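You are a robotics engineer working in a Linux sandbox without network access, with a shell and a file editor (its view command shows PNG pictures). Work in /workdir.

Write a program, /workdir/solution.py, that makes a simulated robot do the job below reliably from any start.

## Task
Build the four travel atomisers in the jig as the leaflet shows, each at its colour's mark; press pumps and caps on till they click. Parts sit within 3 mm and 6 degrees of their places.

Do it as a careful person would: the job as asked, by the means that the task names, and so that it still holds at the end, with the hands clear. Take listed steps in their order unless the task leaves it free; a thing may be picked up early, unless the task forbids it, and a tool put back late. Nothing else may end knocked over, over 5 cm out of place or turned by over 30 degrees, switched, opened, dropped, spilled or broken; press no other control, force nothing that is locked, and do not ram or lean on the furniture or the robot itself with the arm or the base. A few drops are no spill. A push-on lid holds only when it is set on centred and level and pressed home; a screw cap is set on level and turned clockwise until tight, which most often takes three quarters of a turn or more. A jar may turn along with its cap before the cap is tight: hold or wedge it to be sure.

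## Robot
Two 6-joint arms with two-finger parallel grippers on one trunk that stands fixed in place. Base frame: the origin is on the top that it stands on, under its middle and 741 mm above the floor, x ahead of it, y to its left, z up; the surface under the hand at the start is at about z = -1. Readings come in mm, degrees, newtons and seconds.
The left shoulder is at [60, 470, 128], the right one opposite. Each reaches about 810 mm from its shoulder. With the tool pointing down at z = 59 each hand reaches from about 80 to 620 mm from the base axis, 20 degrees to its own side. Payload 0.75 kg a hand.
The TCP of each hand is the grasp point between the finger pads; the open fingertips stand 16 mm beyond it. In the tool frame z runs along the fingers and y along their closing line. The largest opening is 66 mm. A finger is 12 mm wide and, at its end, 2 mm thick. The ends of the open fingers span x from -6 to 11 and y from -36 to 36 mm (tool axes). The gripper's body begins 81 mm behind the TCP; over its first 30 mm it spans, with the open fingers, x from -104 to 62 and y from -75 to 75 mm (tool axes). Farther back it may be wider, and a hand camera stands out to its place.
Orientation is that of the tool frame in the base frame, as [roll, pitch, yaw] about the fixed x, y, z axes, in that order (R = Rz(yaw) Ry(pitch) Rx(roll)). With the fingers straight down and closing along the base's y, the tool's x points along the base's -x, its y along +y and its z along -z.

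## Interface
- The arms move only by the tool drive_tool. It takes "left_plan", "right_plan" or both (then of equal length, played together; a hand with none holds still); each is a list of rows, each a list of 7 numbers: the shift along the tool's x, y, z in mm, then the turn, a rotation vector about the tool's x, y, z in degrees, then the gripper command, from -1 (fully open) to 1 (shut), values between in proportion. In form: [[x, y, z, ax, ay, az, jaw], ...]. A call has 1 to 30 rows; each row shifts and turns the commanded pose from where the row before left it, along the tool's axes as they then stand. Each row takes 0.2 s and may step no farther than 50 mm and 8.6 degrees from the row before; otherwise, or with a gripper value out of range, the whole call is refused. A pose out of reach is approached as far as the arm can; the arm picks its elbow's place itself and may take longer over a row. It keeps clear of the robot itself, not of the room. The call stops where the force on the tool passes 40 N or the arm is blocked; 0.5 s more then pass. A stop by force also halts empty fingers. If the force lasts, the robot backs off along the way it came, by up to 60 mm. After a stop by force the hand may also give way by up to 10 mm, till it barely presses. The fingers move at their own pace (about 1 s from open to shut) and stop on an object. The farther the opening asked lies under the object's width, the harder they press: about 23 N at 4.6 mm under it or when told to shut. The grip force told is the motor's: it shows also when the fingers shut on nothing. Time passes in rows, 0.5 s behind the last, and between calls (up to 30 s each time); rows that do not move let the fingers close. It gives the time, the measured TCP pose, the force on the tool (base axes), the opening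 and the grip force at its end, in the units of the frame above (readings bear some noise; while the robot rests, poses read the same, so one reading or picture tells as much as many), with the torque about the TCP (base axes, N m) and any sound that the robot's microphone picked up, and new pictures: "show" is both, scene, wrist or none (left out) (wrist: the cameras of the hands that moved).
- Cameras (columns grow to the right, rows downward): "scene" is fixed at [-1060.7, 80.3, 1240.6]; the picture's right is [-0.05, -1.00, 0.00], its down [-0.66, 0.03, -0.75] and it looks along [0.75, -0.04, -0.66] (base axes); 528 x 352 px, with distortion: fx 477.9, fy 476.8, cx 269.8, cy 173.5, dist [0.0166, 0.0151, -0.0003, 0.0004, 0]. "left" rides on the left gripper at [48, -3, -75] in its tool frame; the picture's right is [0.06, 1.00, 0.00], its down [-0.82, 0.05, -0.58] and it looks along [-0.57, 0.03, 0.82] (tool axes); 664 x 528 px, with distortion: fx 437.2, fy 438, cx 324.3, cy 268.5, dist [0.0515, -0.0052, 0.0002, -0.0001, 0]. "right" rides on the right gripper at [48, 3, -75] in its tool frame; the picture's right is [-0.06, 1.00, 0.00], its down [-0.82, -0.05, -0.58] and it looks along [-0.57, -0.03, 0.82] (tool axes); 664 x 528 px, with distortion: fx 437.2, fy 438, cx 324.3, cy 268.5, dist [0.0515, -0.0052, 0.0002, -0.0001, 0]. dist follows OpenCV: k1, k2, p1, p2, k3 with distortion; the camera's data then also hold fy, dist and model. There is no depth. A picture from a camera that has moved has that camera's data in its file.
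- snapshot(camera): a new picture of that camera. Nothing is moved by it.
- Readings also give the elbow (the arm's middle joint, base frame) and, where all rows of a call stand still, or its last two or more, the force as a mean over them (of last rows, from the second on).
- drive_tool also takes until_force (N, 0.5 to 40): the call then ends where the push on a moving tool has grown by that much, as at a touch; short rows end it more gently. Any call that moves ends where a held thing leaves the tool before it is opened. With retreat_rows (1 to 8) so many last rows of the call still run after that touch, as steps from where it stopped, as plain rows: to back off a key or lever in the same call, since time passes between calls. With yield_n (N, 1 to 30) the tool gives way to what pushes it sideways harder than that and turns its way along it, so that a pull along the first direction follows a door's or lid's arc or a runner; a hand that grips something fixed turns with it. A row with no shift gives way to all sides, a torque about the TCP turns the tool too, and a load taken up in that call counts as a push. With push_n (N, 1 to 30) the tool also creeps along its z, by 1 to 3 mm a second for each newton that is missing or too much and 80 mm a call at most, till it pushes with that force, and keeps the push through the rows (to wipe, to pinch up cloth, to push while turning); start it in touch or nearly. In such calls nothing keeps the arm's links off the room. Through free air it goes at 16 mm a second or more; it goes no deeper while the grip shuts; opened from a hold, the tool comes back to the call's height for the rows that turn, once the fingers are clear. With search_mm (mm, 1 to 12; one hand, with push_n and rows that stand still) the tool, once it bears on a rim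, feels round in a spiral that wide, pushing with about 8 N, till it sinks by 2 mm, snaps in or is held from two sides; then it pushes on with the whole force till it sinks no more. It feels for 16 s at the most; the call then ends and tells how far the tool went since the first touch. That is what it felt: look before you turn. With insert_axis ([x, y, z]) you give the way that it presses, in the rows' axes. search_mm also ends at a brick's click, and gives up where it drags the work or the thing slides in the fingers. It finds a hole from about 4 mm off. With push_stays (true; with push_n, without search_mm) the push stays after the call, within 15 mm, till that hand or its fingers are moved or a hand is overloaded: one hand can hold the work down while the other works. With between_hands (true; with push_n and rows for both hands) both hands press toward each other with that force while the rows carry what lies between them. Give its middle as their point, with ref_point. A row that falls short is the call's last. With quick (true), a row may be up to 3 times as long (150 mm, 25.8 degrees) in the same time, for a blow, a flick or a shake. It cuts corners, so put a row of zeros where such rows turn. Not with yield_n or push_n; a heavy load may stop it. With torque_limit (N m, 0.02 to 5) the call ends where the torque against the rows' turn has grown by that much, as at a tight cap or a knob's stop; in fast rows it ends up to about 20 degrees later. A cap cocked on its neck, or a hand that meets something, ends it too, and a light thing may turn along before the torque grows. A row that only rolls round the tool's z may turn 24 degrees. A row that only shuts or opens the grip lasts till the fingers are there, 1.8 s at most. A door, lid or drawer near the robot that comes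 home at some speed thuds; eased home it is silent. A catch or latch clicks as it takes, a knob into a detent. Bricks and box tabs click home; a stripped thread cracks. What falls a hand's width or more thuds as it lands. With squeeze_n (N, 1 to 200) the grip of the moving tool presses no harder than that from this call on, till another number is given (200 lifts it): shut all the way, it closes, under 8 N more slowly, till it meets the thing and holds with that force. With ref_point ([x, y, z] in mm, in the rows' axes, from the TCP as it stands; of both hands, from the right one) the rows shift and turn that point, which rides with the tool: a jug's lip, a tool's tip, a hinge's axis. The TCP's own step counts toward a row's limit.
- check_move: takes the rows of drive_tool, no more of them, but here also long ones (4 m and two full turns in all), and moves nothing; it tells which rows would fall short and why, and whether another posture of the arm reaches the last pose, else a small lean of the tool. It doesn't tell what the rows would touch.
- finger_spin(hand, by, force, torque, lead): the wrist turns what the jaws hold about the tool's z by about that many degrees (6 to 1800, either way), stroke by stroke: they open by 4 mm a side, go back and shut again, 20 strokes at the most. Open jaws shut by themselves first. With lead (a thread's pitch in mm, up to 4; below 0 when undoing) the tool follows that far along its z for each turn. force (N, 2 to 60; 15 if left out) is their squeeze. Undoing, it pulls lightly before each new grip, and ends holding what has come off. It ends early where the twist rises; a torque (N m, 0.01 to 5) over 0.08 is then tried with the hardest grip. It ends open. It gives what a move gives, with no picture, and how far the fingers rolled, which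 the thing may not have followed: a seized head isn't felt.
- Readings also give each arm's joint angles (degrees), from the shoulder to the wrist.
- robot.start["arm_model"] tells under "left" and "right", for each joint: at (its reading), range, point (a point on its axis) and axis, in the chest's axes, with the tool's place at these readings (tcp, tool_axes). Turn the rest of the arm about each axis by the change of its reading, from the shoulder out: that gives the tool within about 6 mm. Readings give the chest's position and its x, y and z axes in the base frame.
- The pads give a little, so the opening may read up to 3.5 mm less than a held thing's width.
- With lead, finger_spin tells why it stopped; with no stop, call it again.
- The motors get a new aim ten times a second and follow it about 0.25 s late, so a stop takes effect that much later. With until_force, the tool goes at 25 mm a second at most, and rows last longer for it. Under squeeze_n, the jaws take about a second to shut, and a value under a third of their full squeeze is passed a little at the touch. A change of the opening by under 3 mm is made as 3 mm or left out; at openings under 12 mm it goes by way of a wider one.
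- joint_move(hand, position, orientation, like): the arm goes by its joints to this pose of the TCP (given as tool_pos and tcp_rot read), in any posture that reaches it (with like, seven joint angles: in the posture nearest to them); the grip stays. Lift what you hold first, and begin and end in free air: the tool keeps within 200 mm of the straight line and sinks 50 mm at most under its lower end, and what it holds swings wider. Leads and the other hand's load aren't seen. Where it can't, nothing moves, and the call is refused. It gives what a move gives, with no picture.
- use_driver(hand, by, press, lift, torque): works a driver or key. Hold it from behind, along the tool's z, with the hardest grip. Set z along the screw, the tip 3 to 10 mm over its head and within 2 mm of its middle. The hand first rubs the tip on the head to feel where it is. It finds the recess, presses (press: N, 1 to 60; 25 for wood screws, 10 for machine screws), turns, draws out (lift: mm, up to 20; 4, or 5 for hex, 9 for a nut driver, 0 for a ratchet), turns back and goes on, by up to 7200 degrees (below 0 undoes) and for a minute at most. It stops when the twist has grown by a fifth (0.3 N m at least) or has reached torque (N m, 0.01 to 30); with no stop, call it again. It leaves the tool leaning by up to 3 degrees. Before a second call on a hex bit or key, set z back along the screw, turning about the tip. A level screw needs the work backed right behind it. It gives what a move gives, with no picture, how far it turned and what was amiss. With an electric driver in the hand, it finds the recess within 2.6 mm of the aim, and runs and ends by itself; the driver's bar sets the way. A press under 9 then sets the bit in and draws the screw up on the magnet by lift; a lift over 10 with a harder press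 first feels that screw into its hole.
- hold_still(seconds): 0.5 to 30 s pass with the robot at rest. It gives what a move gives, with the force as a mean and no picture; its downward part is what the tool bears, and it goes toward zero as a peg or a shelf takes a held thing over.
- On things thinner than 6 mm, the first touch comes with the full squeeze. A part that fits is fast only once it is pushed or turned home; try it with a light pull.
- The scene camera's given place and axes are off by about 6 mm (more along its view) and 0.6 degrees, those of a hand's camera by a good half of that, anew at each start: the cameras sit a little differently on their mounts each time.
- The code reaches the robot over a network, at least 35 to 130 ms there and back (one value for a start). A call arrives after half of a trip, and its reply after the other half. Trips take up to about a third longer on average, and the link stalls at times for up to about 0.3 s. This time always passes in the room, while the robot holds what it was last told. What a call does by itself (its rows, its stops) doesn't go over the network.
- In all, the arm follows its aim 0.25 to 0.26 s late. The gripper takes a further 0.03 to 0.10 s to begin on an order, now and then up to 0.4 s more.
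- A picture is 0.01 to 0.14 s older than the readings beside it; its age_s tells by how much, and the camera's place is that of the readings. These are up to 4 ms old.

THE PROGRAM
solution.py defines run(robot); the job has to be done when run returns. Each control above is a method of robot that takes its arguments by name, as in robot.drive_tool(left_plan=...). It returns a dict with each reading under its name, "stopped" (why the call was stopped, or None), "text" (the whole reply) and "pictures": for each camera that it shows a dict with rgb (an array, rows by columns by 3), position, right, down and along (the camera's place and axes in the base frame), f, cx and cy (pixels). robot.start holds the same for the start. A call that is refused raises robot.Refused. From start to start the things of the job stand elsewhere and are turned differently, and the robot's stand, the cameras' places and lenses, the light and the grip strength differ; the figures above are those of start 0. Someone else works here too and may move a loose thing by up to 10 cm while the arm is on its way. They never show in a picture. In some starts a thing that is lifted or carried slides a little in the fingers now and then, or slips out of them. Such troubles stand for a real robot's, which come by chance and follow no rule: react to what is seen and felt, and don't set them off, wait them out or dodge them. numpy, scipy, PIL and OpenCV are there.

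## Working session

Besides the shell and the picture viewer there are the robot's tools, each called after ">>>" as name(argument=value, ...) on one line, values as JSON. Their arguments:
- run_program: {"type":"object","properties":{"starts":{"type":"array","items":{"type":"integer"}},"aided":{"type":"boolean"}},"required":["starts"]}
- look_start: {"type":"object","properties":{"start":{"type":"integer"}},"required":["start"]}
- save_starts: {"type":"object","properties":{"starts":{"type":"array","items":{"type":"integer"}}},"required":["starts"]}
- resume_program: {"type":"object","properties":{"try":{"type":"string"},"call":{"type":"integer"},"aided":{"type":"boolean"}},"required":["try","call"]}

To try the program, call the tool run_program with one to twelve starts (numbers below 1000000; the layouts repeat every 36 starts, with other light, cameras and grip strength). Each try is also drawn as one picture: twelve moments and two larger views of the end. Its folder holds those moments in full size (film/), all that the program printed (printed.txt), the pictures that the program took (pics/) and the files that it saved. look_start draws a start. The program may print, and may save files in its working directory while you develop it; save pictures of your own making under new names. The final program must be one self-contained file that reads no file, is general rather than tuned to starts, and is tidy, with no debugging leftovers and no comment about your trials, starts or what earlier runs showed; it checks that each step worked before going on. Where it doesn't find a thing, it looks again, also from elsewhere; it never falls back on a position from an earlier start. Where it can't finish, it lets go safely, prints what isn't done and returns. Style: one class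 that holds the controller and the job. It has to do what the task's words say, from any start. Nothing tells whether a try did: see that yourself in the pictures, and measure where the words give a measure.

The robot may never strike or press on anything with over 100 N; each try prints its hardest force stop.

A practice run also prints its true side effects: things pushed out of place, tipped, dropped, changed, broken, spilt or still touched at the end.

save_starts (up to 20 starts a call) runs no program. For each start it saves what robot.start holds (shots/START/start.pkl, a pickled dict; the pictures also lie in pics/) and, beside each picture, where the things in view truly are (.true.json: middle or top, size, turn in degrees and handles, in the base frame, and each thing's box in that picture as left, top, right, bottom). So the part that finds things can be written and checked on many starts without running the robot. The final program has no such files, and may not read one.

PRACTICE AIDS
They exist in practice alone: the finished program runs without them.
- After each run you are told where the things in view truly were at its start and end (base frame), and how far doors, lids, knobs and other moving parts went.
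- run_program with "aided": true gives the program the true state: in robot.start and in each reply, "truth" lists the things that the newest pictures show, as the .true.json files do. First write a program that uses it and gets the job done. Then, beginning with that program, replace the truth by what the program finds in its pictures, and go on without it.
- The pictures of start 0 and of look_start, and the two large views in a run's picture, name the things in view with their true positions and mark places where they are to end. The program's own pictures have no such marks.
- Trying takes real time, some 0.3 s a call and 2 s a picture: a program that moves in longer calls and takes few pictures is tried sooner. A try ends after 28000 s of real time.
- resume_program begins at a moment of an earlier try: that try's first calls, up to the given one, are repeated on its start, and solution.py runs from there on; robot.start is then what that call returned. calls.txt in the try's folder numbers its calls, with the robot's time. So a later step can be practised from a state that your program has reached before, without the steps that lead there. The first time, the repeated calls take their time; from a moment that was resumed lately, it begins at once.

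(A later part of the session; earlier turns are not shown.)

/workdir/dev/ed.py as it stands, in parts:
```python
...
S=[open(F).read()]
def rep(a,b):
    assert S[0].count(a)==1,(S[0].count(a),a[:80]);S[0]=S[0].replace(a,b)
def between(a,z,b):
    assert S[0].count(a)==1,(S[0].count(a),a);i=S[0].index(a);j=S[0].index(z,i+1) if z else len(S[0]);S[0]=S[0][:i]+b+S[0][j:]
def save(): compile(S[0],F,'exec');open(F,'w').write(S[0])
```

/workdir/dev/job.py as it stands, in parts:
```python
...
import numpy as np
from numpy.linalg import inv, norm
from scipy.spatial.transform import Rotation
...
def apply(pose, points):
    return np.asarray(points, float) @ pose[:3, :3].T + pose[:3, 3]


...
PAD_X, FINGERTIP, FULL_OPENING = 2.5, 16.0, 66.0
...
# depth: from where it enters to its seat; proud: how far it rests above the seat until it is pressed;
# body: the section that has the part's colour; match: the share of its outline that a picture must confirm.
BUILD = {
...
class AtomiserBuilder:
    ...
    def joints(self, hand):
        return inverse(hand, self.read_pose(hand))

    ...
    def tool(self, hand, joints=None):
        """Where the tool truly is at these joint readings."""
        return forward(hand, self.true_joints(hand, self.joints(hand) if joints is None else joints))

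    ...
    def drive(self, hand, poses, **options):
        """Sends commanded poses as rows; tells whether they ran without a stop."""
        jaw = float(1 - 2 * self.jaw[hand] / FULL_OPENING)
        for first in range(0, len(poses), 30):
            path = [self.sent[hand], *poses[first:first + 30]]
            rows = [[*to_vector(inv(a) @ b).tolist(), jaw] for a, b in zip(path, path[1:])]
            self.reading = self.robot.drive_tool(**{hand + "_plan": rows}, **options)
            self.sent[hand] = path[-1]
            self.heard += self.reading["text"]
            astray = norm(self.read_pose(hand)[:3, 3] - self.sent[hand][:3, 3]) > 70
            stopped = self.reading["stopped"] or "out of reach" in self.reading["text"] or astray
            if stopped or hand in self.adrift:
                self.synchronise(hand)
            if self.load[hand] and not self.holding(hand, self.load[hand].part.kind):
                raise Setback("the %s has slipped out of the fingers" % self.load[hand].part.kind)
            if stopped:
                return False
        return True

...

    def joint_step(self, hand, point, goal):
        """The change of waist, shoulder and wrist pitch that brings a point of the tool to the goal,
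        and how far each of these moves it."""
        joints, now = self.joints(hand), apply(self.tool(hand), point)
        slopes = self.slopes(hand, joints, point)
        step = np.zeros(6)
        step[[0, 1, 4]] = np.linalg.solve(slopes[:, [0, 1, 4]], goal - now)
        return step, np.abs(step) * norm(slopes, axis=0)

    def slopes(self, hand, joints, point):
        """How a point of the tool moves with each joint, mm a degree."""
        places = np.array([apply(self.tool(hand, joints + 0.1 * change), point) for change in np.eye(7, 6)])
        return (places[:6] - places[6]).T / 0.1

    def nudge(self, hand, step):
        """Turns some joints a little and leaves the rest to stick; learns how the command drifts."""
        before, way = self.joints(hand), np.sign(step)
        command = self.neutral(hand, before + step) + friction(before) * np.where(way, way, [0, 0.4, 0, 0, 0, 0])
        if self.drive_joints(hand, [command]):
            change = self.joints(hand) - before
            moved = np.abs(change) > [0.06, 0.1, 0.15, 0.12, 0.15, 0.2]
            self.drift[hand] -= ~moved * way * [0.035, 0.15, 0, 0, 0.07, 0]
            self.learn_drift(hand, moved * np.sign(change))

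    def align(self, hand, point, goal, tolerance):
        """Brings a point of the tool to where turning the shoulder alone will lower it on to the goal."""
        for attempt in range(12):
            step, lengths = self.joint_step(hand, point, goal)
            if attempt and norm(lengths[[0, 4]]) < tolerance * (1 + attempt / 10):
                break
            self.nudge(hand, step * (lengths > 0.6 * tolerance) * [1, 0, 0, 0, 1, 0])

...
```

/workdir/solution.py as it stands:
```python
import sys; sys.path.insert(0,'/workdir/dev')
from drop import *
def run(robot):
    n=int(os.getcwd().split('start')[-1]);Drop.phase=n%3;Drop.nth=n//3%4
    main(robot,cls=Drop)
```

```bash
cd /workdir; cat dev/spy.py; cat dev/drop.py; cat dev/st.py; cat dev/off.py; cat dev/ed.py; cat dev/lg
```

```text
# logging subclass for development runs
from job import *
import job,pickle,os,time,traceback
np.set_printoptions(linewidth=200,suppress=True,precision=1)
class Spy:
    def __init__(s,robot,e): s.r=robot;s.e=e;s.start=robot.start;s.Refused=robot.Refused;s.n=0
    def __getattr__(s,name):
        def f(**k):
            r=getattr(s.r,name)(**k);s.n+=1
            odd=[l[:170] for l in r['text'].split('\n') if not l.startswith(('left_','right_','chest','time','stops so','head')) and 'joints allow' not in l]
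            if odd: s.e.say('  !!',odd)
            return r
        return f
def nm(p): return ('' if p.kind in TINTS else getattr(p,'colour',''))+' '+p.kind
def tilt(P): return round(np.degrees(np.arccos(np.clip(P[2,2],-1,1))))
class Dev(AtomiserBuilder):
    def __init__(s,robot):
        super().__init__(Spy(robot,s));s.nv=0;os.makedirs('views',exist_ok=True);s.f=open('log.txt','w',buffering=1);s.ref=np.eye(4);s.ag=0
    def say(s,*a): print('%d/%.0f'%(s.robot.n,s.reading['time_s']),*a,file=s.f)
    def look(s,h):
        v=super().look(h);s.nv+=1
        d=dict(vars(v));d['rgb']=cv2.imencode('.jpg',v.rgb,[1,97])[1];d['free']=cv2.imencode('.png',v.free)[1]
        d.update(tag=traceback.extract_stack()[-2].name,truth=s.reading.get('truth'),errors=s.errors,jig=s.jig,state={k:vars(s)[k] for k in('parts','fixtures','stacks','load','marks')})
        pickle.dump(d,open(f'views/{s.nv:03d}.pkl','wb'));return v
    def true(s,p,near):
        c=[t for t in s.reading.get('truth') or [] if t['name'].endswith(nm(p).strip())];c.sort(key=lambda t:norm(np.array(t['centre'])-near))
        return 'T%s/%s'%([int(x) for x in c[0]['centre']],c[0]['tilt']) if c else ''
    def mid(s,p,P):
        m=apply(P,[0,0,SHAPES[p.kind].length/2]);return '%s/%d %s'%(m,tilt(P),s.true(p,m))
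    def dump(s,name):
        pickle.dump(dict({k:v for k,v in vars(s).items() if k not in('robot','reading','f')},ncall=s.robot.n),open(name+'.pkl','wb'));s.say('DUMP',name,'cpu %.0f'%time.process_time())
    def restore(s,path): vars(s).update(pickle.load(open(path,'rb')));s.robot.n=s.ncall
    def fit(s,*a,**k):
        r=super().fit(*a,**k);s.ag=max(s.ag,r[1]);return r
    def recognise(s,p,views,doubt):
        old=p.pose;s.ag=0;r=super().recognise(p,views,doubt);s.say('  see v%d'%s.nv,nm(p),bool(r),'%.2f'%s.ag,(p.pose-old)[:3,3],s.mid(p,p.pose));return r
    def look_in_hand(s,h,*a):
        L=s.load[h];old=L.held;s.ag=0;r=super().look_in_hand(h,*a);s.say('  hand v%d %.2f'%(s.nv,s.ag),to_vector(inv(old)@L.held)[:5],s.opening(h),s.mid(L.part,s.carried(h)));return r
    def plan(s,p,goal):
        a,b=super().plan(p,goal);s.say('PLAN',nm(p),a.hand,a.lean,'cost %.1f %.1f room %.0f %.0f'%(a.cost,b.cost,a.room,b.room),'to',b.place.hole,b.place.pose[:2,3],tilt(b.place.pose),s.joints_for(a.hand,a.tool).astype(int),s.joints_for(a.hand,b.tool).astype(int));return a,b
    def where(s,h):
        L=s.load[h]
        return '%s F%s %s'%(to_vector(inv(s.ref)@s.carried(h))[:5],np.array(s.reading[h+'_wrist_force']).round(),s.true(L.part,s.tool(h)[:3,3])) if L else ''
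    def insert(s,h,place,target):
        s.ref=target;r=super().insert(h,place,target);s.say('  INSERT',bool(r),s.where(h));return r
    def set_down(s,h,target): s.ref=target;return super().set_down(h,target)
    def align(s,h,point,goal,tol):
        n=s.robot.n;super().align(h,point,goal,tol);s.al='align n%d %.1f'%(s.robot.n-n,norm(s.joint_step(h,point,goal)[1][[0,4]]))
    def sink(s,h,*a):
        n=s.robot.n;r=super().sink(h,*a);s.say('    ',vars(s).pop('al',''),'sink n%d %.1f'%(s.robot.n-n,r),s.where(h));return r
    tr=None
    def rise(s,h,p,z):
        if apply(s.tool(h),p)[2]<z-.7: s.say('     PECK')
        super().rise(h,p,z)
    def drive(s,h,*a,**k):
        q0,c0=s.joints(h),inverse(h,s.sent[h]);r=super().drive(h,*a,**k)
        with open('trace.pkl','ab') as f: pickle.dump((s.robot.n,h,[x.name for x in traceback.extract_stack()[-6:-1]],q0,c0,s.joints(h),inverse(h,s.sent[h]),s.drift[h].copy(),len(a[0])),f)
        if s.tr is not None and traceback.extract_stack()[-3].name=='press':
            s.say('     tip',apply(s.tool(h),[PAD_X,0,16])-s.tr[1],'z',s.tool(h)[:2,2]*57.3,'F',np.array(s.reading[h+'_wrist_force']).round(),s.true(s.tr[0],s.tr[1]))
        return r
    def press(s,p,hole):
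        top=p.pose[:3,3].copy();top[2]=s.jig[2,3]-15+BUILD[p.kind].seat+2+SHAPES[p.kind].length;s.tr=p,top
        r=super().press(p,hole);s.tr=None;s.say('  PRESS',p.kind,s.active,r,s.opening(s.active),s.joints(s.active).astype(int),s.true(p,p.pose[:3,3]));return r
    def fill(s,kind,hole):
        try: super().fill(kind,hole);s.dump(f'{kind}{hole}')
        except Setback as e: s.tr=None;s.say('SETBACK',e);s.dump('setback%d'%s.robot.n);raise
    def search(s,p,near):
        s.say('SEARCH',nm(p),near);super().search(p,near);s.say('  found',p.pose is not None and s.mid(p,p.pose))
    def survey(s):
        super().survey();m=np.array([norm(x.misfit) for x in s.jig_sightings]);s.say('SURVEY v%d'%s.nv,'cal %d %.1f %.1f'%(len(m),np.median(m),m.max()),to_vector(s.jig),list(s.fixtures),'missing',[nm(p) for p in s.parts if p.pose is None])
    def prepare(s):
        if s.resume: s.restore('/workdir/runs/'+s.resume+'.pkl');s.recover()
        else: super().prepare();s.dump('ready')
    def review(s):
        s.say('REVIEW');r=super().review();s.say('  review',r);return r
    def abandon(s,h): s.say('CHECK abandon');super().abandon(h)
def main(robot,resume=None,cls=Dev):
    s=cls(robot);s.resume=resume;job.print=lambda *a:s.say('PRINT',*a)
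    try: s.run()
    except Exception: s.say('CRASH',traceback.format_exc()[-900:])
    s.say('END',[sum(p.done for p in st) for st in s.stacks])
# practice only: lets the load fall once for each kind, to try the recovery
from spy import *
class Drop(Dev):
    phase=0;kinds=KINDS;nth=1
    def drive(s,h,poses,**k):
        L=s.load[h];st=[x.name for x in traceback.extract_stack()[-8:-1]]
        done=vars(s).setdefault('dropped',set())
        if L and L.part.kind in s.kinds and L.part.kind not in done and sum(p.done for p in s.parts if p.kind==L.part.kind)>=s.nth:
            hit=[('pick' in st and 'look' in st),('travel' in st and len(poses)>4),('place' in st and 'look' in st)][s.phase]
            if hit:
                done.add(L.part.kind)
                if s.phase==1: super().drive(h,poses[:len(poses)//2],**k);poses=poses[len(poses)//2:]
                s.say('CHECK DROP',nm(L.part),s.mid(L.part,s.carried(h)))
                j=1-2*(s.opening(h)+9)/66
                s.robot.drive_tool(**{h+'_plan':[[0]*6+[j]]*4+[[0]*6+[1]]*2})
        return super().drive(h,poses,**k)
# summary of a run's logs: python st.py 029
import sys,glob,re,numpy as np
for f in sorted(glob.glob(f'/workdir/runs/{sys.argv[1]}_start*/log.txt'),key=lambda f:int(re.search(r'start(\d+)',f)[1])):
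    L=open(f).read().split('\n');print('==',f.split('/')[3],L[-2][:40],'moves',sum('PLAN' in l for l in L),'insertfail',sum('INSERT False' in l for l in L),'pecks',sum('PECK' in l for l in L),'pressfail',sum(bool(re.search('PRESS.*False',l)) for l in L));n=0;k=0
    for i,l in enumerate(L):
        if 'PLAN' in l: k=0;kind=' '.join(l.split('cost')[0].split()[2:])
        m=re.search(r'hand v\d+ ([\d.]+) \[(.*?)\]',l);show=False
        if m:
            d=np.array(m[2].split(),float);k+=1
            if (float(m[1])<.5 or k<=2 and (abs(d[2])>3.5 or abs(d[4])>7 or abs(d[0])>5)) and len(sys.argv)>2: show=True;l=l[:75]+f' #{k} '+kind
        if re.search(r'PRINT Setback|SEARCH|found|CRASH|Error|missing \[\'|see .* False|CHECK',l) or '!!' in l and 'snap' not in l: show=True
        if show and n<9: print('  ',re.sub(' +',' ',l)[:140]);n+=1
# offline helpers
import os,sys,pickle,time,glob,json
from job import *
from v import mont
np.set_printoptions(linewidth=200,suppress=True,precision=2,sign=' ')
def loadlog(path):
    L=pickle.load(open(path,'rb'));b=AtomiserBuilder(Record(start=L[0]['r']));V=[]
    for l in L:
        if l['r'].get('pictures'):
            b.reading=l['r'];V.append(b.make_view(l['h'],l['r']['pictures'][l['h']]))
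    return b,V
def dots(im,px,c=(255,0,0),k=1):
    for p in px.reshape(-1,2):
        if abs(p).max()<5000: cv2.circle(im,(int(round((p[0]+.5)*k*16-8)),int(round((p[1]+.5)*k*16-8))),14,c,-1,cv2.LINE_AA,4)
    return im
def masked(v):
    im=v.rgb.copy();cv2.drawContours(im,cv2.findContours(v.free,cv2.RETR_LIST,cv2.CHAIN_APPROX_NONE)[0],-1,(0,255,0));return im
START=pickle.load(open('/workdir/shots/0/start.pkl','rb'))
def loadview(f,b=None):
    d=pickle.load(open(f,'rb'));d['rgb']=cv2.imdecode(d['rgb'],1);d['free']=cv2.imdecode(d['free'],0);v=Record(**d);v.file=f;v.light=np.median(v.rgb[v.free>0][::9].max(1))
    if b is not None: b.errors=v.errors;b.jig=v.jig;b.table=-5 if v.jig is None else v.jig[2,3]-21
    return v
def views(run): return sorted(glob.glob(f'/workdir/runs/{run}/views/*.pkl'))
def builder(): return AtomiserBuilder(Record(start=START))
def loadrun(r):
    b=builder();V=[loadview(f,b) for f in views(r)];b.views=V
    if os.path.exists(f'/workdir/runs/{r}/recal.pkl'): b.errors,b.jig=pickle.load(open(f'/workdir/runs/{r}/recal.pkl','rb'));b.table=b.jig[2,3]-21
    T={}
    for v in V:
        for t in v.truth or []: T[(t['name'],)+((round(t['centre'][1]/20),) if t['name'] in('glass vial','spray pump') else ())]=t
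    return b,V,{k if len(k)>1 else k[0]:t for k,t in T.items()}
RUNS=['022_start%d'%k for k in(1,3,4,12,13,14,15,17,18,19)]
def wire(b,v,im,pose,pts,c=(255,0,0)):
    L=apply(inv(b.camera(v))@pose,pts);L=L[(L[:,2]>30)&(abs(L[:,:2]).max(1)<L[:,2])];return dots(im,b.project(v,L),c)
def restore(path):
    b=builder();vars(b).update(pickle.load(open('/workdir/runs/'+path+'.pkl','rb')));return b
def setview(b,run,n):
    v=loadview(f'/workdir/runs/{run}/views/{n:03d}.pkl',b);vars(b).update(v.state);return v
def upgrade(b):
    for p in b.parts:
        p.colour=p.colour or TINTS[p.kind];p.misses=getattr(p,'misses',0)
    b.adrift=set();b.jaw={h:(1-j)*33 if abs(j)<=1 else j for h,j in b.jaw.items()};return b
def trace(r):
    f=open(f'/workdir/runs/{r}/trace.pkl','rb');T=[]
    while 1:
        try: T.append(pickle.load(f))
        except EOFError: return T
# tiny editing helpers
F='/workdir/dev/job.py'
S=[open(F).read()]
def rep(a,b):
    assert S[0].count(a)==1,(S[0].count(a),a[:80]);S[0]=S[0].replace(a,b)
def between(a,z,b):
    assert S[0].count(a)==1,(S[0].count(a),a);i=S[0].index(a);j=S[0].index(z,i+1) if z else len(S[0]);S[0]=S[0][:i]+b+S[0][j:]
def save(): compile(S[0],F,'exec');open(F,'w').write(S[0])
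#!/bin/sh
awk -F/ -v a=$2 -v b=$3 '$1>=a && $1<=b' /workdir/runs/$1/log.txt | sed 's/  */ /g; s/\[ /[/g; s/ \]/]/g; s/^\([0-9]*\)\/[0-9]*/\1/' | cut -c1-${4:-130}
```

```bash
cd /workdir; tail -22 runs/032_start1/log.txt | cut -c1-200; python - <<'E'
import pickle
s=pickle.load(open('shots/0/start.pkl','rb'))
for j in s['arm_model']['right']['joints'] if 'joints' in s['arm_model']['right'] else s['arm_model']['right'].items(): print(j)
E
grep -h PLAN runs/03[01]_*/log.txt runs/029_*/log.txt | python -c "
import sys,re,numpy as np
R=[]
for l in sys.stdin:
    m=re.findall(r'\[([-\d ]+)\]',l)
    R+=[np.array(x.split(),int) for x in m[-2:]]
R=np.array(R);print(len(R),np.percentile(abs(R[:,3]),[50,75,90,95,98,99,100]))"
```

```text
1758/2140 PRINT Setback: the cap has slipped out of the fingers
1759/2141 CRASH nd]] * 3)
    ~~~~~~~~~~^^^^^^^^^^^^^^^^^^^^^^^^^^^^^
  File "/workdir/dev/drop.py", line 16, in drive
    return super().drive(h,poses,**k)
           ~~~~~~~~~~~~~^^^^^^^^^^^^^
  File "/workdir/dev/spy.py", line 56, in drive
    q0,c0=s.joints(h),inverse(h,s.sent[h]);r=super().drive(h,*a,**k)
                                             ~~~~~~~~~~~~~^^^^^^^^^^
  File "/workdir/dev/job.py", line 434, in drive
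    self.reading = self.robot.drive_tool(**{hand + "_plan": rows}, **options)
                   ~~~~~~~~~~~~~~~~~~~~~^^^^^^^^^^^^^^^^^^^^^^^^^^^^^^^^^^^^^
  File "/workdir/dev/spy.py", line 9, in f
    r=getattr(s.r,name)(**k);s.n+=1
           ~~~~~~~~~~~~^^
Refused: -1.4242424242424243 is not a number from -1 to 1

1759/2141 END [2, 3, 4, 4]
('at', [53.12, 23.51, 0.0, 59.81, 0.09, 97.44, 53.02])
('range', [[-175.0, 175.0], [-104.0, 70.0], [0.0, 0.0], [2.0, 178.0], [-175.0, 175.0], [-105.0, 126.0], [-175.0, 175.0]])
('point', [[60.0, -470.0, -48.0], [60.0, -470.0, 0.0], [60.0, -470.0, 0.0], [164.6, -330.6, 251.4], [283.8, -171.7, 274.6], [343.5, -92.3, 286.3], [342.5, -93.3, 181.5]])
('axis', [[0.0, 0.0, 1.0], [-0.7998, 0.6002, 0.0], [0.0, 0.0, 0.0], [-0.7998, 0.6002, 0.0], [0.5961, 0.7944, 0.1163], [-0.8, 0.6001, 0.0016], [-0.0093, -0.0097, -0.9999]])
('slides', [False, False, False, False, False, False, False])
('tcp', [341.7, -94.2, 86.5])
('tool_axes', [[-1.0, -0.001, 0.0085], [-0.001, 1.0, -0.0097], [-0.0085, -0.0097, -0.9999]])
1616 [ 2.    7.   36.   49.   55.   63.85 86.  ]
```

```bash
cd /workdir/dev; cat > e1.py <<'E'
from ed import *
between('    def joint_step(self','    def slopes(','''    def joint_step(self, hand, point, goal):
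        """The change of waist, shoulder and one wrist joint that brings a point of the tool toward the goal,
        and how far each of these moves it."""
        slopes, step = self.slopes(hand, self.joints(hand), point), np.zeros(6)
        by_roll, by_pitch = [0, 1, 3], [0, 1, 4]
        used = by_roll if abs(det(slopes[:, by_roll])) > 2 * abs(det(slopes[:, by_pitch])) else by_pitch
        step[used] = solve(slopes[:, used], goal - apply(self.tool(hand), point))
        step /= max(1, np.abs(step).max() / 3)
        return step, np.abs(step) * norm(slopes, axis=0)

''')
rep('from numpy.linalg import inv, norm','from numpy.linalg import det, inv, norm, solve')
S[0]=S[0].replace('np.linalg.solve','solve')
rep('norm(lengths[[0, 4]]) < tolerance','norm(lengths[[0, 3, 4]]) < tolerance')
rep('* [1, 0, 0, 0, 1, 0])','* [1, 0, 0, 1, 1, 0])')
rep('[0.035, 0.15, 0, 0, 0.07, 0]','[0.035, 0.15, 0, 0.07, 0.07, 0]')
rep('jaw = float(1 - 2 * self.jaw[hand] / FULL_OPENING)','jaw = float(1 - 2 * min(1, self.jaw[hand] / FULL_OPENING))')
rep('''match: the share of its outline that a picture must confirm.''','''match: the share of its outline that a picture must confirm;
# clear: the share from which on no better fit is sought.''')
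save()
E
python e1.py; sed -i 's/\[1\]\[\[0,4\]\]/[1][[0,3,4]]/' spy.py; cp job.py ../solution.py; cp job.py job_033.py; python -c "import job"
```

```text
(no output)
```

>>> run_program(starts=[100,101,102,103,104,105,106,107,108,109,110,111])

```text
start 100: the program ran to its end; ended at 1539 s after 1161 calls; force stops 0; side effects: none; picture: runs/033_start100/film.png
truly, at the start (base frame, mm): pink shell middle [254.0, 509.0, 24.0], turned -56.0 degrees; glass vial middle [238.0, 388.0, 35.0], turned -95.0 degrees; gold shell middle [338.0, 340.0, 24.0], turned 85.0 degrees; glass vial middle [234.0, 341.0, 35.0], turned -95.0 degrees; teal shell middle [344.0, 172.0, 24.0], turned -26.0 degrees; glass vial middle [230.0, 293.0, 35.0], turned -95.0 degrees; purple shell middle [93.0, 124.0, 24.0], turned 127.0 degrees; glass vial middle [226.0, 245.0, 35.0], turned -95.0 degrees; spray pump middle [343.0, -57.0, 40.0], turned -93.0 degrees; pink cap middle [174.0, -171.0, 8.0], turned 15.0 degrees; spray pump middle [340.0, -105.0, 40.0], turned -93.0 degrees; gold cap middle [378.0, -311.0, 8.0], turned 19.0 degrees; spray pump middle [337.0, -153.0, 40.0], turned -93.0 degrees; teal cap middle [129.0, 47.0, 8.0], turned -121.0 degrees; spray pump middle [334.0, -201.0, 40.0], turned -93.0 degrees; purple cap middle [410.0, -396.0, 8.0], turned -47.0 degrees
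truly, at the end (base frame, mm): pink shell middle [241.0, 109.0, 30.0], turned -137.0 degrees; gold shell middle [244.0, 55.0, 30.0], turned 42.0 degrees; teal shell middle [248.0, 1.0, 30.0], turned -116.0 degrees; purple shell middle [252.0, -53.0, 30.0], turned 146.0 degrees; glass vial middle [252.0, -53.0, 39.0], turned -108.0 degrees; pink cap middle [241.0, 109.0, 73.0], turned -56.0 degrees; gold cap middle [244.0, 55.0, 73.0], turned 125.0 degrees; teal cap middle [248.0, 1.0, 73.0], turned -134.0 degrees; spray pump middle [252.0, -53.0, 52.0], turned -91.0 degrees; purple cap middle [252.0, -53.0, 73.0], turned 47.0 degrees; vial holder middle [232.0, 317.0, 9.0], turned -95.0 degrees
Setback: the shell has slipped out of the fingers
Atomiser pink: built
Atomiser gold: built
Atomiser teal: built
Atomiser purple: built

start 101: the program ran to its end; ended at 1431 s after 1060 calls; force stops 0; side effects: none; picture: runs/033_start101/film.png
truly, at the start (base frame, mm): pink shell middle [220.0, -8.0, 20.0], turned 164.0 degrees; glass vial middle [360.0, 343.0, 31.0], turned -79.0 degrees; gold shell middle [192.0, -85.0, 20.0], turned -30.0 degrees; glass vial middle [369.0, 296.0, 31.0], turned -79.0 degrees; teal shell middle [113.0, 54.0, 20.0], turned 121.0 degrees; glass vial middle [379.0, 248.0, 31.0], turned -79.0 degrees; purple shell middle [425.0, -5.0, 20.0], turned -123.0 degrees; glass vial middle [388.0, 201.0, 31.0], turned -79.0 degrees; spray pump middle [428.0, -162.0, 36.0], turned -83.0 degrees; pink cap middle [400.0, 111.0, 4.0], turned 34.0 degrees; spray pump middle [434.0, -210.0, 36.0], turned -83.0 degrees; gold cap middle [255.0, -354.0, 4.0], turned -77.0 degrees; spray pump middle [439.0, -258.0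, 36.0], turned -83.0 degrees; teal cap middle [357.0, -147.0, 4.0], turned 75.0 degrees; spray pump middle [445.0, -305.0, 36.0], turned -83.0 degrees; purple cap middle [290.0, -232.0, 4.0], turned -150.0 degrees
truly, at the end (base frame, mm): pink shell middle [269.0, 117.0, 26.0], turned 174.0 degrees; gold shell middle [273.0, 63.0, 26.0], turned -18.0 degrees; teal shell middle [277.0, 9.0, 26.0], turned 156.0 degrees; pink cap middle [269.0, 117.0, 69.0], turned 114.0 degrees; gold cap middle [273.0, 63.0, 69.0], turned 3.0 degrees; teal cap middle [277.0, 9.0, 69.0], turned 50.0 degrees; purple cap middle [282.0, -45.0, 69.0], turned 118.0 degrees; vial holder middle [373.0, 273.0, 5.0], turned -79.0 degrees; pump holder middle [436.0, -235.0, 21.0], turned -83.0 degrees
Atomiser pink: built
Atomiser gold: built
Atomiser teal: built
Atomiser purple: built

start 102: the program ran to its end; ended at 1302 s after 1043 calls; force stops 0; side effects: none; picture: runs/033_start102/film.png
truly, at the start (base frame, mm): pink shell middle [356.0, 450.0, 26.0], turned -7.0 degrees; glass vial middle [425.0, 338.0, 37.0], turned -97.0 degrees; gold shell middle [45.0, 277.0, 26.0], turned -2.0 degrees; glass vial middle [419.0, 290.0, 37.0], turned -97.0 degrees; teal shell middle [232.0, 307.0, 26.0], turned -90.0 degrees; glass vial middle [413.0, 242.0, 37.0], turned -97.0 degrees; purple shell middle [256.0, 361.0, 26.0], turned -124.0 degrees; glass vial middle [407.0, 195.0, 37.0], turned -97.0 degrees; spray pump middle [301.0, -109.0, 42.0], turned -106.0 degrees; pink cap middle [147.0, -295.0, 10.0], turned -166.0 degrees; spray pump middle [288.0, -156.0, 42.0], turned -106.0 degrees; gold cap middle [353.0, -291.0, 10.0], turned 112.0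 degrees; spray pump middle [275.0, -202.0, 42.0], turned -106.0 degrees; spray pump middle [262.0, -248.0, 42.0], turned -106.0 degrees; purple cap middle [365.0, -183.0, 10.0], turned -21.0 degrees; vial holder middle [416.0, 266.0, 11.0], turned -97.0 degrees
truly, at the end (base frame, mm): pink shell middle [268.0, 94.0, 32.0], turned -59.0 degrees; gold shell middle [263.0, 40.0, 32.0], turned -1.0 degrees; teal shell middle [257.0, -14.0, 32.0], turned -113.0 degrees; purple shell middle [251.0, -68.0, 32.0], turned -165.0 degrees; pink cap middle [268.0, 94.0, 75.0], turned -76.0 degrees; gold cap middle [263.0, 40.0, 75.0], turned 112.0 degrees; teal cap middle [257.0, -14.0, 75.0], turned 166.0 degrees; purple cap middle [251.0, -68.0, 75.0], turned 131.0 degrees; vial holder middle [415.0, 267.0, 11.0], turned -97.0 degrees; pump holder middle [283.0, -178.0, 27.0], turned -106.0 degrees
Atomiser pink: built
Atomiser gold: built
Atomiser teal: built
Atomiser purple: built

start 103: the program ran to its end; ended at 1474 s after 1128 calls; force stops 0; side effects: none; picture: runs/033_start103/film.png
truly, at the start (base frame, mm): pink shell middle [262.0, 401.0, 25.0], turned 20.0 degrees; glass vial middle [362.0, 261.0, 36.0], turned -83.0 degrees; gold shell middle [469.0, -73.0, 25.0], turned -26.0 degrees; glass vial middle [367.0, 213.0, 36.0], turned -83.0 degrees; teal shell middle [287.0, 280.0, 25.0], turned 34.0 degrees; glass vial middle [373.0, 166.0, 36.0], turned -83.0 degrees; purple shell middle [353.0, 46.0, 25.0], turned -82.0 degrees; glass vial middle [379.0, 118.0, 36.0], turned -83.0 degrees; spray pump middle [420.0, -205.0, 41.0], turned -118.0 degrees; pink cap middle [389.0, -35.0, 9.0], turned 106.0 degrees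; spray pump middle [398.0, -248.0, 41.0], turned -118.0 degrees; gold cap middle [248.0, -210.0, 9.0], turned -162.0 degrees; spray pump middle [375.0, -290.0, 41.0], turned -118.0 degrees; teal cap middle [200.0, 29.0, 9.0], turned 162.0 degrees; spray pump middle [353.0, -333.0, 41.0], turned -118.0 degrees; purple cap middle [185.0, -309.0, 9.0], turned 152.0 degrees
truly, at the end (base frame, mm): pink shell middle [298.0, 103.0, 31.0], turned -11.0 degrees; gold shell middle [294.0, 49.0, 31.0], turned -9.0 degrees; teal shell middle [290.0, -5.0, 31.0], turned 10.0 degrees; purple shell middle [287.0, -59.0, 31.0], turned -88.0 degrees; glass vial middle [287.0, -60.0, 40.0], turned -88.0 degrees; pink cap middle [298.0, 103.0, 74.0], turned -86.0 degrees; gold cap middle [294.0, 49.0, 74.0], turned -10.0 degrees; teal cap middle [290.0, -5.0, 74.0], turned 9.0 degrees; spray pump middle [287.0, -60.0, 53.0], turned -83.0 degrees; purple cap middle [287.0, -59.0, 74.0], turned 0.0 degrees; pump holder middle [387.0, -269.0, 26.0], turned -118.0 degrees; vial holder middle [369.0, 190.0, 10.0], turned -83.0 degrees
Atomiser pink: built
Atomiser gold: built
Atomiser teal: built
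Atomiser purple: built

start 104: the program ran to its end; ended at 1279 s after 1003 calls; force stops 0; side effects: none; picture: runs/033_start104/film.png
truly, at the start (base frame, mm): pink shell middle [339.0, 12.0, 28.0], turned -132.0 degrees; glass vial middle [378.0, 286.0, 39.0], turned -89.0 degrees; gold shell middle [211.0, 219.0, 28.0], turned -151.0 degrees; glass vial middle [378.0, 238.0, 39.0], turned -89.0 degrees; teal shell middle [135.0, 351.0, 28.0], turned 176.0 degrees; glass vial middle [379.0, 190.0, 39.0], turned -89.0 degrees; purple shell middle [116.0, 265.0, 28.0], turned 78.0 degrees; glass vial middle [379.0, 142.0, 39.0], turned -89.0 degrees; spray pump middle [329.0, -208.0, 44.0], turned -82.0 degrees; pink cap middle [210.0, -122.0, 12.0], turned -70.0 degrees; spray pump middle [336.0, -256.0, 44.0], turned -82.0 degrees; gold cap middle [213.0, -278.0, 12.0], turned -83.0 degrees; spray pump middle [342.0, -303.0, 44.0], turned -82.0 degrees; teal cap middle [354.0, -51.0, 12.0], turned 159.0 degrees; spray pump middle [349.0, -351.0, 44.0], turned -82.0 degrees; purple cap middle [471.0, -374.0, 12.0], turned -135.0 degrees
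truly, at the end (base frame, mm): pink shell middle [287.0, 44.0, 34.0], turned -88.0 degrees; gold shell middle [292.0, -10.0, 34.0], turned -156.0 degrees; teal shell middle [298.0, -64.0, 34.0], turned -56.0 degrees; glass vial middle [298.0, -64.0, 43.0], turned -134.0 degrees; purple shell middle [303.0, -118.0, 34.0], turned -140.0 degrees; glass vial middle [303.0, -118.0, 43.0], turned -80.0 degrees; pink cap middle [287.0, 44.0, 78.0], turned 112.0 degrees; gold cap middle [292.0, -10.0, 78.0], turned 106.0 degrees; spray pump middle [298.0, -64.0, 57.0], turned -51.0 degrees; teal cap middle [298.0, -64.0, 78.0], turned 91.0 degrees; spray pump middle [303.0, -118.0, 57.0], turned -48.0 degrees; purple cap middle [303.0, -118.0, 78.0], turned 101.0 degrees; pump holder middle [337.0, -279.0, 29.0], turned -82.0 degrees; vial holder middle [377.0, 215.0, 13.0], turned -90.0 degrees
Atomiser pink: built
Atomiser gold: built
Atomiser teal: built
Atomiser purple: built

start 105: the program ran to its end; ended at 28 s after 26 calls; force stops 9, the hardest at 40 N; side effects: none; picture: runs/033_start105/film.png
truly, at the start (base frame, mm): pink shell middle [204.0, 5.0, 26.0], turned 166.0 degrees; glass vial middle [269.0, 270.0, 37.0], turned -72.0 degrees; gold shell middle [331.0, 43.0, 26.0], turned -125.0 degrees; glass vial middle [284.0, 225.0, 37.0], turned -72.0 degrees; teal shell middle [100.0, 349.0, 26.0], turned 26.0 degrees; purple shell middle [78.0, 57.0, 26.0], turned -23.0 degrees; glass vial middle [314.0, 134.0, 37.0], turned -72.0 degrees; pink cap middle [169.0, -320.0, 10.0], turned 83.0 degrees; gold cap middle [116.0, -74.0, 10.0], turned -147.0 degrees; teal cap middle [515.0, -327.0, 10.0], turned -105.0 degrees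; purple cap middle [336.0, -147.0, 10.0], turned -25.0 degrees; leaflet middle [559.0, 2.0, 129.0], turned -92.0 degrees; pump holder middle [270.0, -298.0, 27.0], turned -65.0 degrees; vial holder middle [292.0, 202.0, 11.0], turned -72.0 degrees
truly, at the end (base frame, mm): pink shell middle [204.0, 5.0, 26.0], turned 166.0 degrees; glass vial middle [269.0, 270.0, 37.0], turned -72.0 degrees; gold shell middle [331.0, 43.0, 26.0], turned -125.0 degrees; teal shell middle [100.0, 349.0, 26.0], turned 26.0 degrees; purple shell middle [78.0, 57.0, 26.0], turned -23.0 degrees; glass vial middle [314.0, 134.0, 37.0], turned -72.0 degrees; pink cap middle [169.0, -320.0, 10.0], turned 83.0 degrees; gold cap middle [116.0, -74.0, 10.0], turned -147.0 degrees; teal cap middle [515.0, -327.0, 10.0], turned -105.0 degrees; purple cap middle [336.0, -147.0, 10.0], turned -25.0 degrees; leaflet middle [559.0, 2.0, 129.0], turned -92.0 degrees; vial holder middle [292.0, 202.0, 11.0], turned -72.0 degrees; pump holder middle [270.0, -298.0, 27.0], turned -65.0 degrees
Setback: the left arm is blocked
Setback: the left arm is blocked
Setback: the left arm is blocked
Atomiser number 1: not done, it lacks: shell, vial, pump, cap
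Atomiser number 2: not done, it lacks: shell, vial, pump, cap
Atomiser number 3: not done, it lacks: shell, vial, pump, cap
Atomiser number 4: not done, it lacks: shell, vial, pump, cap

start 106: the program ran to its end; ended at 1350 s after 1089 calls; force stops 0; side effects: none; picture: runs/033_start106/film.png
truly, at the start (base frame, mm): pink shell middle [360.0, 81.0, 26.0], turned 32.0 degrees; glass vial middle [294.0, 343.0, 37.0], turned -73.0 degrees; gold shell middle [378.0, -11.0, 26.0], turned 3.0 degrees; glass vial middle [308.0, 297.0, 37.0], turned -73.0 degrees; teal shell middle [223.0, 171.0, 26.0], turned -174.0 degrees; glass vial middle [322.0, 251.0, 37.0], turned -73.0 degrees; purple shell middle [152.0, 366.0, 26.0], turned -102.0 degrees; glass vial middle [337.0, 205.0, 37.0], turned -73.0 degrees; spray pump middle [333.0, -252.0, 42.0], turned -77.0 degrees; pink cap middle [199.0, 11.0, 10.0], turned -168.0 degrees; spray pump middle [343.0, -299.0, 42.0], turned -77.0 degrees; gold cap middle [506.0, -224.0, 10.0], turned 86.0 degrees; spray pump middle [354.0, -346.0, 42.0], turned -77.0 degrees; teal cap middle [198.0, -226.0, 10.0], turned -19.0 degrees; spray pump middle [364.0, -393.0, 42.0], turned -77.0 degrees; purple cap middle [409.0, -130.0, 10.0], turned 1.0 degrees
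truly, at the end (base frame, mm): pink shell middle [267.0, 48.0, 32.0], turned 19.0 degrees; gold shell middle [277.0, -6.0, 32.0], turned -4.0 degrees; glass vial middle [276.0, -5.0, 41.0], turned -102.0 degrees; teal shell middle [287.0, -59.0, 32.0], turned -178.0 degrees; glass vial middle [287.0, -59.0, 41.0], turned -102.0 degrees; purple shell middle [296.0, -112.0, 32.0], turned 99.0 degrees; glass vial middle [296.0, -112.0, 41.0], turned -79.0 degrees; pink cap middle [267.0, 48.0, 75.0], turned -78.0 degrees; spray pump middle [276.0, -5.0, 54.0], turned -46.0 degrees; gold cap middle [277.0, -5.0, 75.0], turned 127.0 degrees; spray pump middle [287.0, -59.0, 54.0], turned -37.0 degrees; teal cap middle [287.0, -59.0, 75.0], turned 75.0 degrees; spray pump middle [296.0, -112.0, 54.0], turned -42.0 degrees; purple cap middle [296.0, -112.0, 75.0], turned 89.0 degrees; pump holder middle [348.0, -323.0, 27.0], turned -77.0 degrees; vial holder middle [312.0, 276.0, 11.0], turned -73.0 degrees
Atomiser pink: built
Atomiser gold: built
Atomiser teal: built
Atomiser purple: built

start 107: the program ran to its end; ended at 1378 s after 1052 calls; force stops 0; side effects: none; picture: runs/033_start107/film.png
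truly, at the start (base frame, mm): pink shell middle [262.0, -4.0, 28.0], turned 71.0 degrees; glass vial middle [230.0, 262.0, 39.0], turned -57.0 degrees; gold shell middle [76.0, -38.0, 28.0], turned 156.0 degrees; glass vial middle [256.0, 222.0, 39.0], turned -57.0 degrees; teal shell middle [109.0, 261.0, 28.0], turned 149.0 degrees; glass vial middle [283.0, 181.0, 39.0], turned -57.0 degrees; purple shell middle [96.0, 336.0, 28.0], turned 155.0 degrees; glass vial middle [309.0, 141.0, 39.0], turned -57.0 degrees; spray pump middle [340.0, -257.0, 44.0], turned -121.0 degrees; pink cap middle [314.0, -177.0, 12.0], turned 11.0 degrees; spray pump middle [315.0, -298.0, 44.0], turned -121.0 degrees; gold cap middle [325.0, -479.0, 12.0], turned -177.0 degrees; teal cap middle [123.0, -292.0, 12.0], turned -107.0 degrees; purple cap middle [341.0, -67.0, 12.0], turned -110.0 degrees; leaflet middle [493.0, -63.0, 131.0], turned -84.0 degrees; vial holder middle [270.0, 202.0, 13.0], turned -57.0 degrees
truly, at the end (base frame, mm): pink shell middle [190.0, 46.0, 34.0], turned 63.0 degrees; glass vial middle [190.0, 46.0, 43.0], turned -76.0 degrees; gold shell middle [192.0, -8.0, 34.0], turned 72.0 degrees; glass vial middle [192.0, -8.0, 43.0], turned -78.0 degrees; teal shell middle [194.0, -62.0, 34.0], turned 149.0 degrees; glass vial middle [194.0, -63.0, 43.0], turned -79.0 degrees; purple shell middle [197.0, -116.0, 34.0], turned -67.0 degrees; glass vial middle [197.0, -116.0, 43.0], turned -78.0 degrees; spray pump middle [190.0, 46.0, 56.0], turned -87.0 degrees; pink cap middle [190.0, 46.0, 77.0], turned -179.0 degrees; spray pump middle [192.0, -8.0, 56.0], turned -83.0 degrees; gold cap middle [192.0, -8.0, 77.0], turned 167.0 degrees; spray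 pump middle [194.0, -63.0, 56.0], turned -77.0 degrees; teal cap middle [194.0, -62.0, 77.0], turned 26.0 degrees; spray pump middle [197.0, -116.0, 56.0], turned -78.0 degrees; purple cap middle [197.0, -116.0, 77.0], turned 142.0 degrees
Atomiser pink: built
Atomiser gold: built
Atomiser teal: built
Atomiser purple: built

start 108: the program ran to its end; ended at 1265 s after 981 calls; force stops 0; side effects: none; picture: runs/033_start108/film.png
truly, at the start (base frame, mm): pink shell middle [370.0, 182.0, 28.0], turned -75.0 degrees; glass vial middle [373.0, 422.0, 39.0], turned -97.0 degrees; gold shell middle [274.0, 24.0, 28.0], turned 26.0 degrees; glass vial middle [367.0, 374.0, 39.0], turned -97.0 degrees; teal shell middle [31.0, 163.0, 28.0], turned -152.0 degrees; glass vial middle [361.0, 326.0, 39.0], turned -97.0 degrees; purple shell middle [122.0, 101.0, 28.0], turned -63.0 degrees; glass vial middle [356.0, 279.0, 39.0], turned -97.0 degrees; spray pump middle [199.0, -144.0, 44.0], turned -59.0 degrees; pink cap middle [66.0, -256.0, 12.0], turned -15.0 degrees; spray pump middle [224.0, -186.0, 44.0], turned -59.0 degrees; gold cap middle [422.0, -279.0, 12.0], turned -151.0 degrees; spray pump middle [248.0, -227.0, 44.0], turned -59.0 degrees; teal cap middle [343.0, 24.0, 12.0], turned -49.0 degrees; spray pump middle [273.0, -268.0, 44.0], turned -59.0 degrees; purple cap middle [311.0, 86.0, 12.0], turned -4.0 degrees
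truly, at the end (base frame, mm): pink shell middle [241.0, 150.0, 34.0], turned -94.0 degrees; gold shell middle [238.0, 96.0, 34.0], turned -39.0 degrees; teal shell middle [235.0, 43.0, 34.0], turned -100.0 degrees; purple shell middle [233.0, -11.0, 34.0], turned -40.0 degrees; glass vial middle [233.0, -11.0, 43.0], turned -136.0 degrees; pink cap middle [241.0, 150.0, 77.0], turned -20.0 degrees; gold cap middle [238.0, 96.0, 77.0], turned 166.0 degrees; teal cap middle [235.0, 43.0, 77.0], turned -13.0 degrees; spray pump middle [233.0, -11.0, 56.0], turned -33.0 degrees; purple cap middle [275.0, 7.0, 12.0], turned 172.0 degrees; vial holder middle [363.0, 351.0, 13.0], turned -98.0 degrees; pump holder middle [235.0, -207.0, 29.0], turned -60.0 degrees
Setback: the vial has slipped out of the fingers
Setback: no free hold brings the cap to its place
Setback: no free hold brings the cap to its place
Setback: no free hold brings the cap to its place
Atomiser pink: built
Atomiser gold: built
Atomiser teal: built
Atomiser purple: not done, it lacks: cap

start 109: the program ran to its end; ended at 1426 s after 1106 calls; force stops 0; side effects: none; picture: runs/033_start109/film.png
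truly, at the start (base frame, mm): pink shell middle [148.0, 370.0, 25.0], turned 151.0 degrees; glass vial middle [313.0, 274.0, 36.0], turned -82.0 degrees; gold shell middle [446.0, -130.0, 25.0], turned 146.0 degrees; glass vial middle [320.0, 227.0, 36.0], turned -82.0 degrees; teal shell middle [441.0, 144.0, 25.0], turned 67.0 degrees; glass vial middle [327.0, 179.0, 36.0], turned -82.0 degrees; purple shell middle [118.0, -2.0, 25.0], turned 96.0 degrees; glass vial middle [334.0, 132.0, 36.0], turned -82.0 degrees; spray pump middle [358.0, -234.0, 41.0], turned -89.0 degrees; pink cap middle [476.0, -266.0, 9.0], turned -129.0 degrees; spray pump middle [358.0, -282.0, 41.0], turned -89.0 degrees; gold cap middle [367.0, -490.0, 9.0], turned -49.0 degrees; spray pump middle [359.0, -330.0, 41.0], turned -89.0 degrees; teal cap middle [277.0, -328.0, 9.0], turned -72.0 degrees; spray pump middle [360.0, -378.0, 41.0], turned -89.0 degrees; purple cap middle [158.0, -162.0, 9.0], turned 172.0 degrees
truly, at the end (base frame, mm): pink shell middle [287.0, 31.0, 31.0], turned -1.0 degrees; glass vial middle [287.0, 31.0, 40.0], turned -106.0 degrees; gold shell middle [294.0, -23.0, 31.0], turned 168.0 degrees; glass vial middle [294.0, -23.0, 40.0], turned -102.0 degrees; teal shell middle [300.0, -76.0, 31.0], turned 40.0 degrees; glass vial middle [300.0, -77.0, 40.0], turned -102.0 degrees; purple shell middle [307.0, -131.0, 31.0], turned 18.0 degrees; glass vial middle [307.0, -131.0, 40.0], turned 132.0 degrees; spray pump middle [287.0, 31.0, 53.0], turned -59.0 degrees; pink cap middle [287.0, 31.0, 74.0], turned -24.0 degrees; spray pump middle [294.0, -23.0, 53.0], turned -59.0 degrees; gold cap middle [294.0, -23.0, 74.0], turned 127.0 degrees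; spray pump middle [300.0, -77.0, 53.0], turned -54.0 degrees; teal cap middle [300.0, -76.0, 74.0], turned 141.0 degrees; purple cap middle [307.0, -131.0, 74.0], turned 71.0 degrees; pump holder middle [358.0, -306.0, 26.0], turned -89.0 degrees
Atomiser pink: built
Atomiser gold: built
Atomiser teal: built
Atomiser purple: built

start 110: the program ran to its end; ended at 1435 s after 1174 calls; force stops 0; side effects: none; picture: runs/033_start110/film.png
truly, at the start (base frame, mm): pink shell middle [171.0, 359.0, 28.0], turned 7.0 degrees; glass vial middle [236.0, 349.0, 39.0], turned -79.0 degrees; gold shell middle [91.0, 194.0, 28.0], turned 154.0 degrees; glass vial middle [245.0, 302.0, 39.0], turned -79.0 degrees; teal shell middle [117.0, 331.0, 28.0], turned 6.0 degrees; glass vial middle [254.0, 255.0, 39.0], turned -79.0 degrees; purple shell middle [94.0, 105.0, 28.0], turned 179.0 degrees; glass vial middle [263.0, 208.0, 39.0], turned -79.0 degrees; spray pump middle [329.0, -140.0, 44.0], turned -67.0 degrees; pink cap middle [2.0, -236.0, 12.0], turned -65.0 degrees; spray pump middle [348.0, -184.0, 44.0], turned -67.0 degrees; gold cap middle [163.0, -275.0, 12.0], turned -168.0 degrees; spray pump middle [367.0, -228.0, 44.0], turned -67.0 degrees; teal cap middle [169.0, -175.0, 12.0], turned -105.0 degrees; spray pump middle [386.0, -272.0, 44.0], turned -67.0 degrees; purple cap middle [332.0, -56.0, 12.0], turned 79.0 degrees
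truly, at the end (base frame, mm): pink shell middle [190.0, 107.0, 34.0], turned -48.0 degrees; gold shell middle [203.0, 55.0, 34.0], turned 155.0 degrees; teal shell middle [216.0, 1.0, 34.0], turned -132.0 degrees; purple shell middle [228.0, -51.0, 34.0], turned -171.0 degrees; pink cap middle [190.0, 107.0, 77.0], turned -67.0 degrees; gold cap middle [203.0, 55.0, 77.0], turned 134.0 degrees; teal cap middle [216.0, 1.0, 77.0], turned 55.0 degrees; purple cap middle [228.0, -51.0, 77.0], turned -1.0 degrees; vial holder middle [249.0, 279.0, 13.0], turned -79.0 degrees; leaflet middle [447.0, 210.0, 131.0], turned -70.0 degrees; pump holder middle [356.0, -207.0, 29.0], turned -67.0 degrees
Atomiser pink: built
Atomiser gold: built
Atomiser teal: built
Atomiser purple: built

start 111: the program ran to its end; ended at 1345 s after 1042 calls; force stops 0; side effects: none; picture: runs/033_start111/film.png
truly, at the start (base frame, mm): pink shell middle [204.0, 130.0, 24.0], turned 119.0 degrees; glass vial middle [332.0, 345.0, 35.0], turned -128.0 degrees; gold shell middle [294.0, -68.0, 24.0], turned -66.0 degrees; glass vial middle [303.0, 307.0, 35.0], turned -128.0 degrees; teal shell middle [355.0, -36.0, 24.0], turned -122.0 degrees; glass vial middle [274.0, 269.0, 35.0], turned -128.0 degrees; purple shell middle [441.0, 413.0, 24.0], turned -102.0 degrees; glass vial middle [244.0, 231.0, 35.0], turned -128.0 degrees; spray pump middle [296.0, -157.0, 40.0], turned -98.0 degrees; pink cap middle [188.0, -13.0, 8.0], turned -2.0 degrees; spray pump middle [289.0, -204.0, 40.0], turned -98.0 degrees; gold cap middle [71.0, -144.0, 8.0], turned 17.0 degrees; spray pump middle [283.0, -252.0, 40.0], turned -98.0 degrees; teal cap middle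 [168.0, 68.0, 8.0], turned -68.0 degrees; spray pump middle [276.0, -300.0, 40.0], turned -98.0 degrees; purple cap middle [123.0, -271.0, 8.0], turned -4.0 degrees
truly, at the end (base frame, mm): pink shell middle [277.0, 79.0, 30.0], turned 128.0 degrees; gold shell middle [266.0, 26.0, 30.0], turned -34.0 degrees; teal shell middle [255.0, -27.0, 30.0], turned -124.0 degrees; purple shell middle [245.0, -80.0, 30.0], turned -165.0 degrees; glass vial middle [245.0, -80.0, 39.0], turned -144.0 degrees; pink cap middle [277.0, 79.0, 73.0], turned -48.0 degrees; gold cap middle [266.0, 26.0, 73.0], turned 144.0 degrees; teal cap middle [255.0, -27.0, 73.0], turned -23.0 degrees; spray pump middle [245.0, -80.0, 52.0], turned -73.0 degrees; purple cap middle [245.0, -80.0, 73.0], turned 124.0 degrees; vial holder middle [287.0, 289.0, 9.0], turned -128.0 degrees; pump holder middle [284.0, -229.0, 25.0], turned -98.0 degrees
Atomiser pink: built
Atomiser gold: built
Atomiser teal: built
Atomiser purple: built
```

```bash
cd /workdir; ls runs/033_start105; cut -c1-260 runs/033_start105/calls.txt | head -30
```

```text
calls.txt
film
film.png
pics
printed.txt
solution.py
1 0.8 s joint_move
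2 2.4 s drive_tool
3 3.0 s drive_tool
4 4.0 s joint_move
5 5.1 s drive_tool
6 6.0 s joint_move
7 7.2 s drive_tool
8 8.1 s joint_move
9 9.5 s drive_tool
10 10.3 s joint_move
11 11.6 s drive_tool
12 12.5 s joint_move
13 13.7 s drive_tool
14 14.6 s joint_move
15 15.4 s drive_tool
16 16.5 s drive_tool
17 18.3 s drive_tool
18 19.5 s drive_tool
19 20.4 s joint_move
20 21.5 s drive_tool
21 22.4 s joint_move
22 23.7 s drive_tool
23 24.5 s joint_move
24 25.3 s drive_tool
25 26.5 s drive_tool
26 28.2 s drive_tool
```

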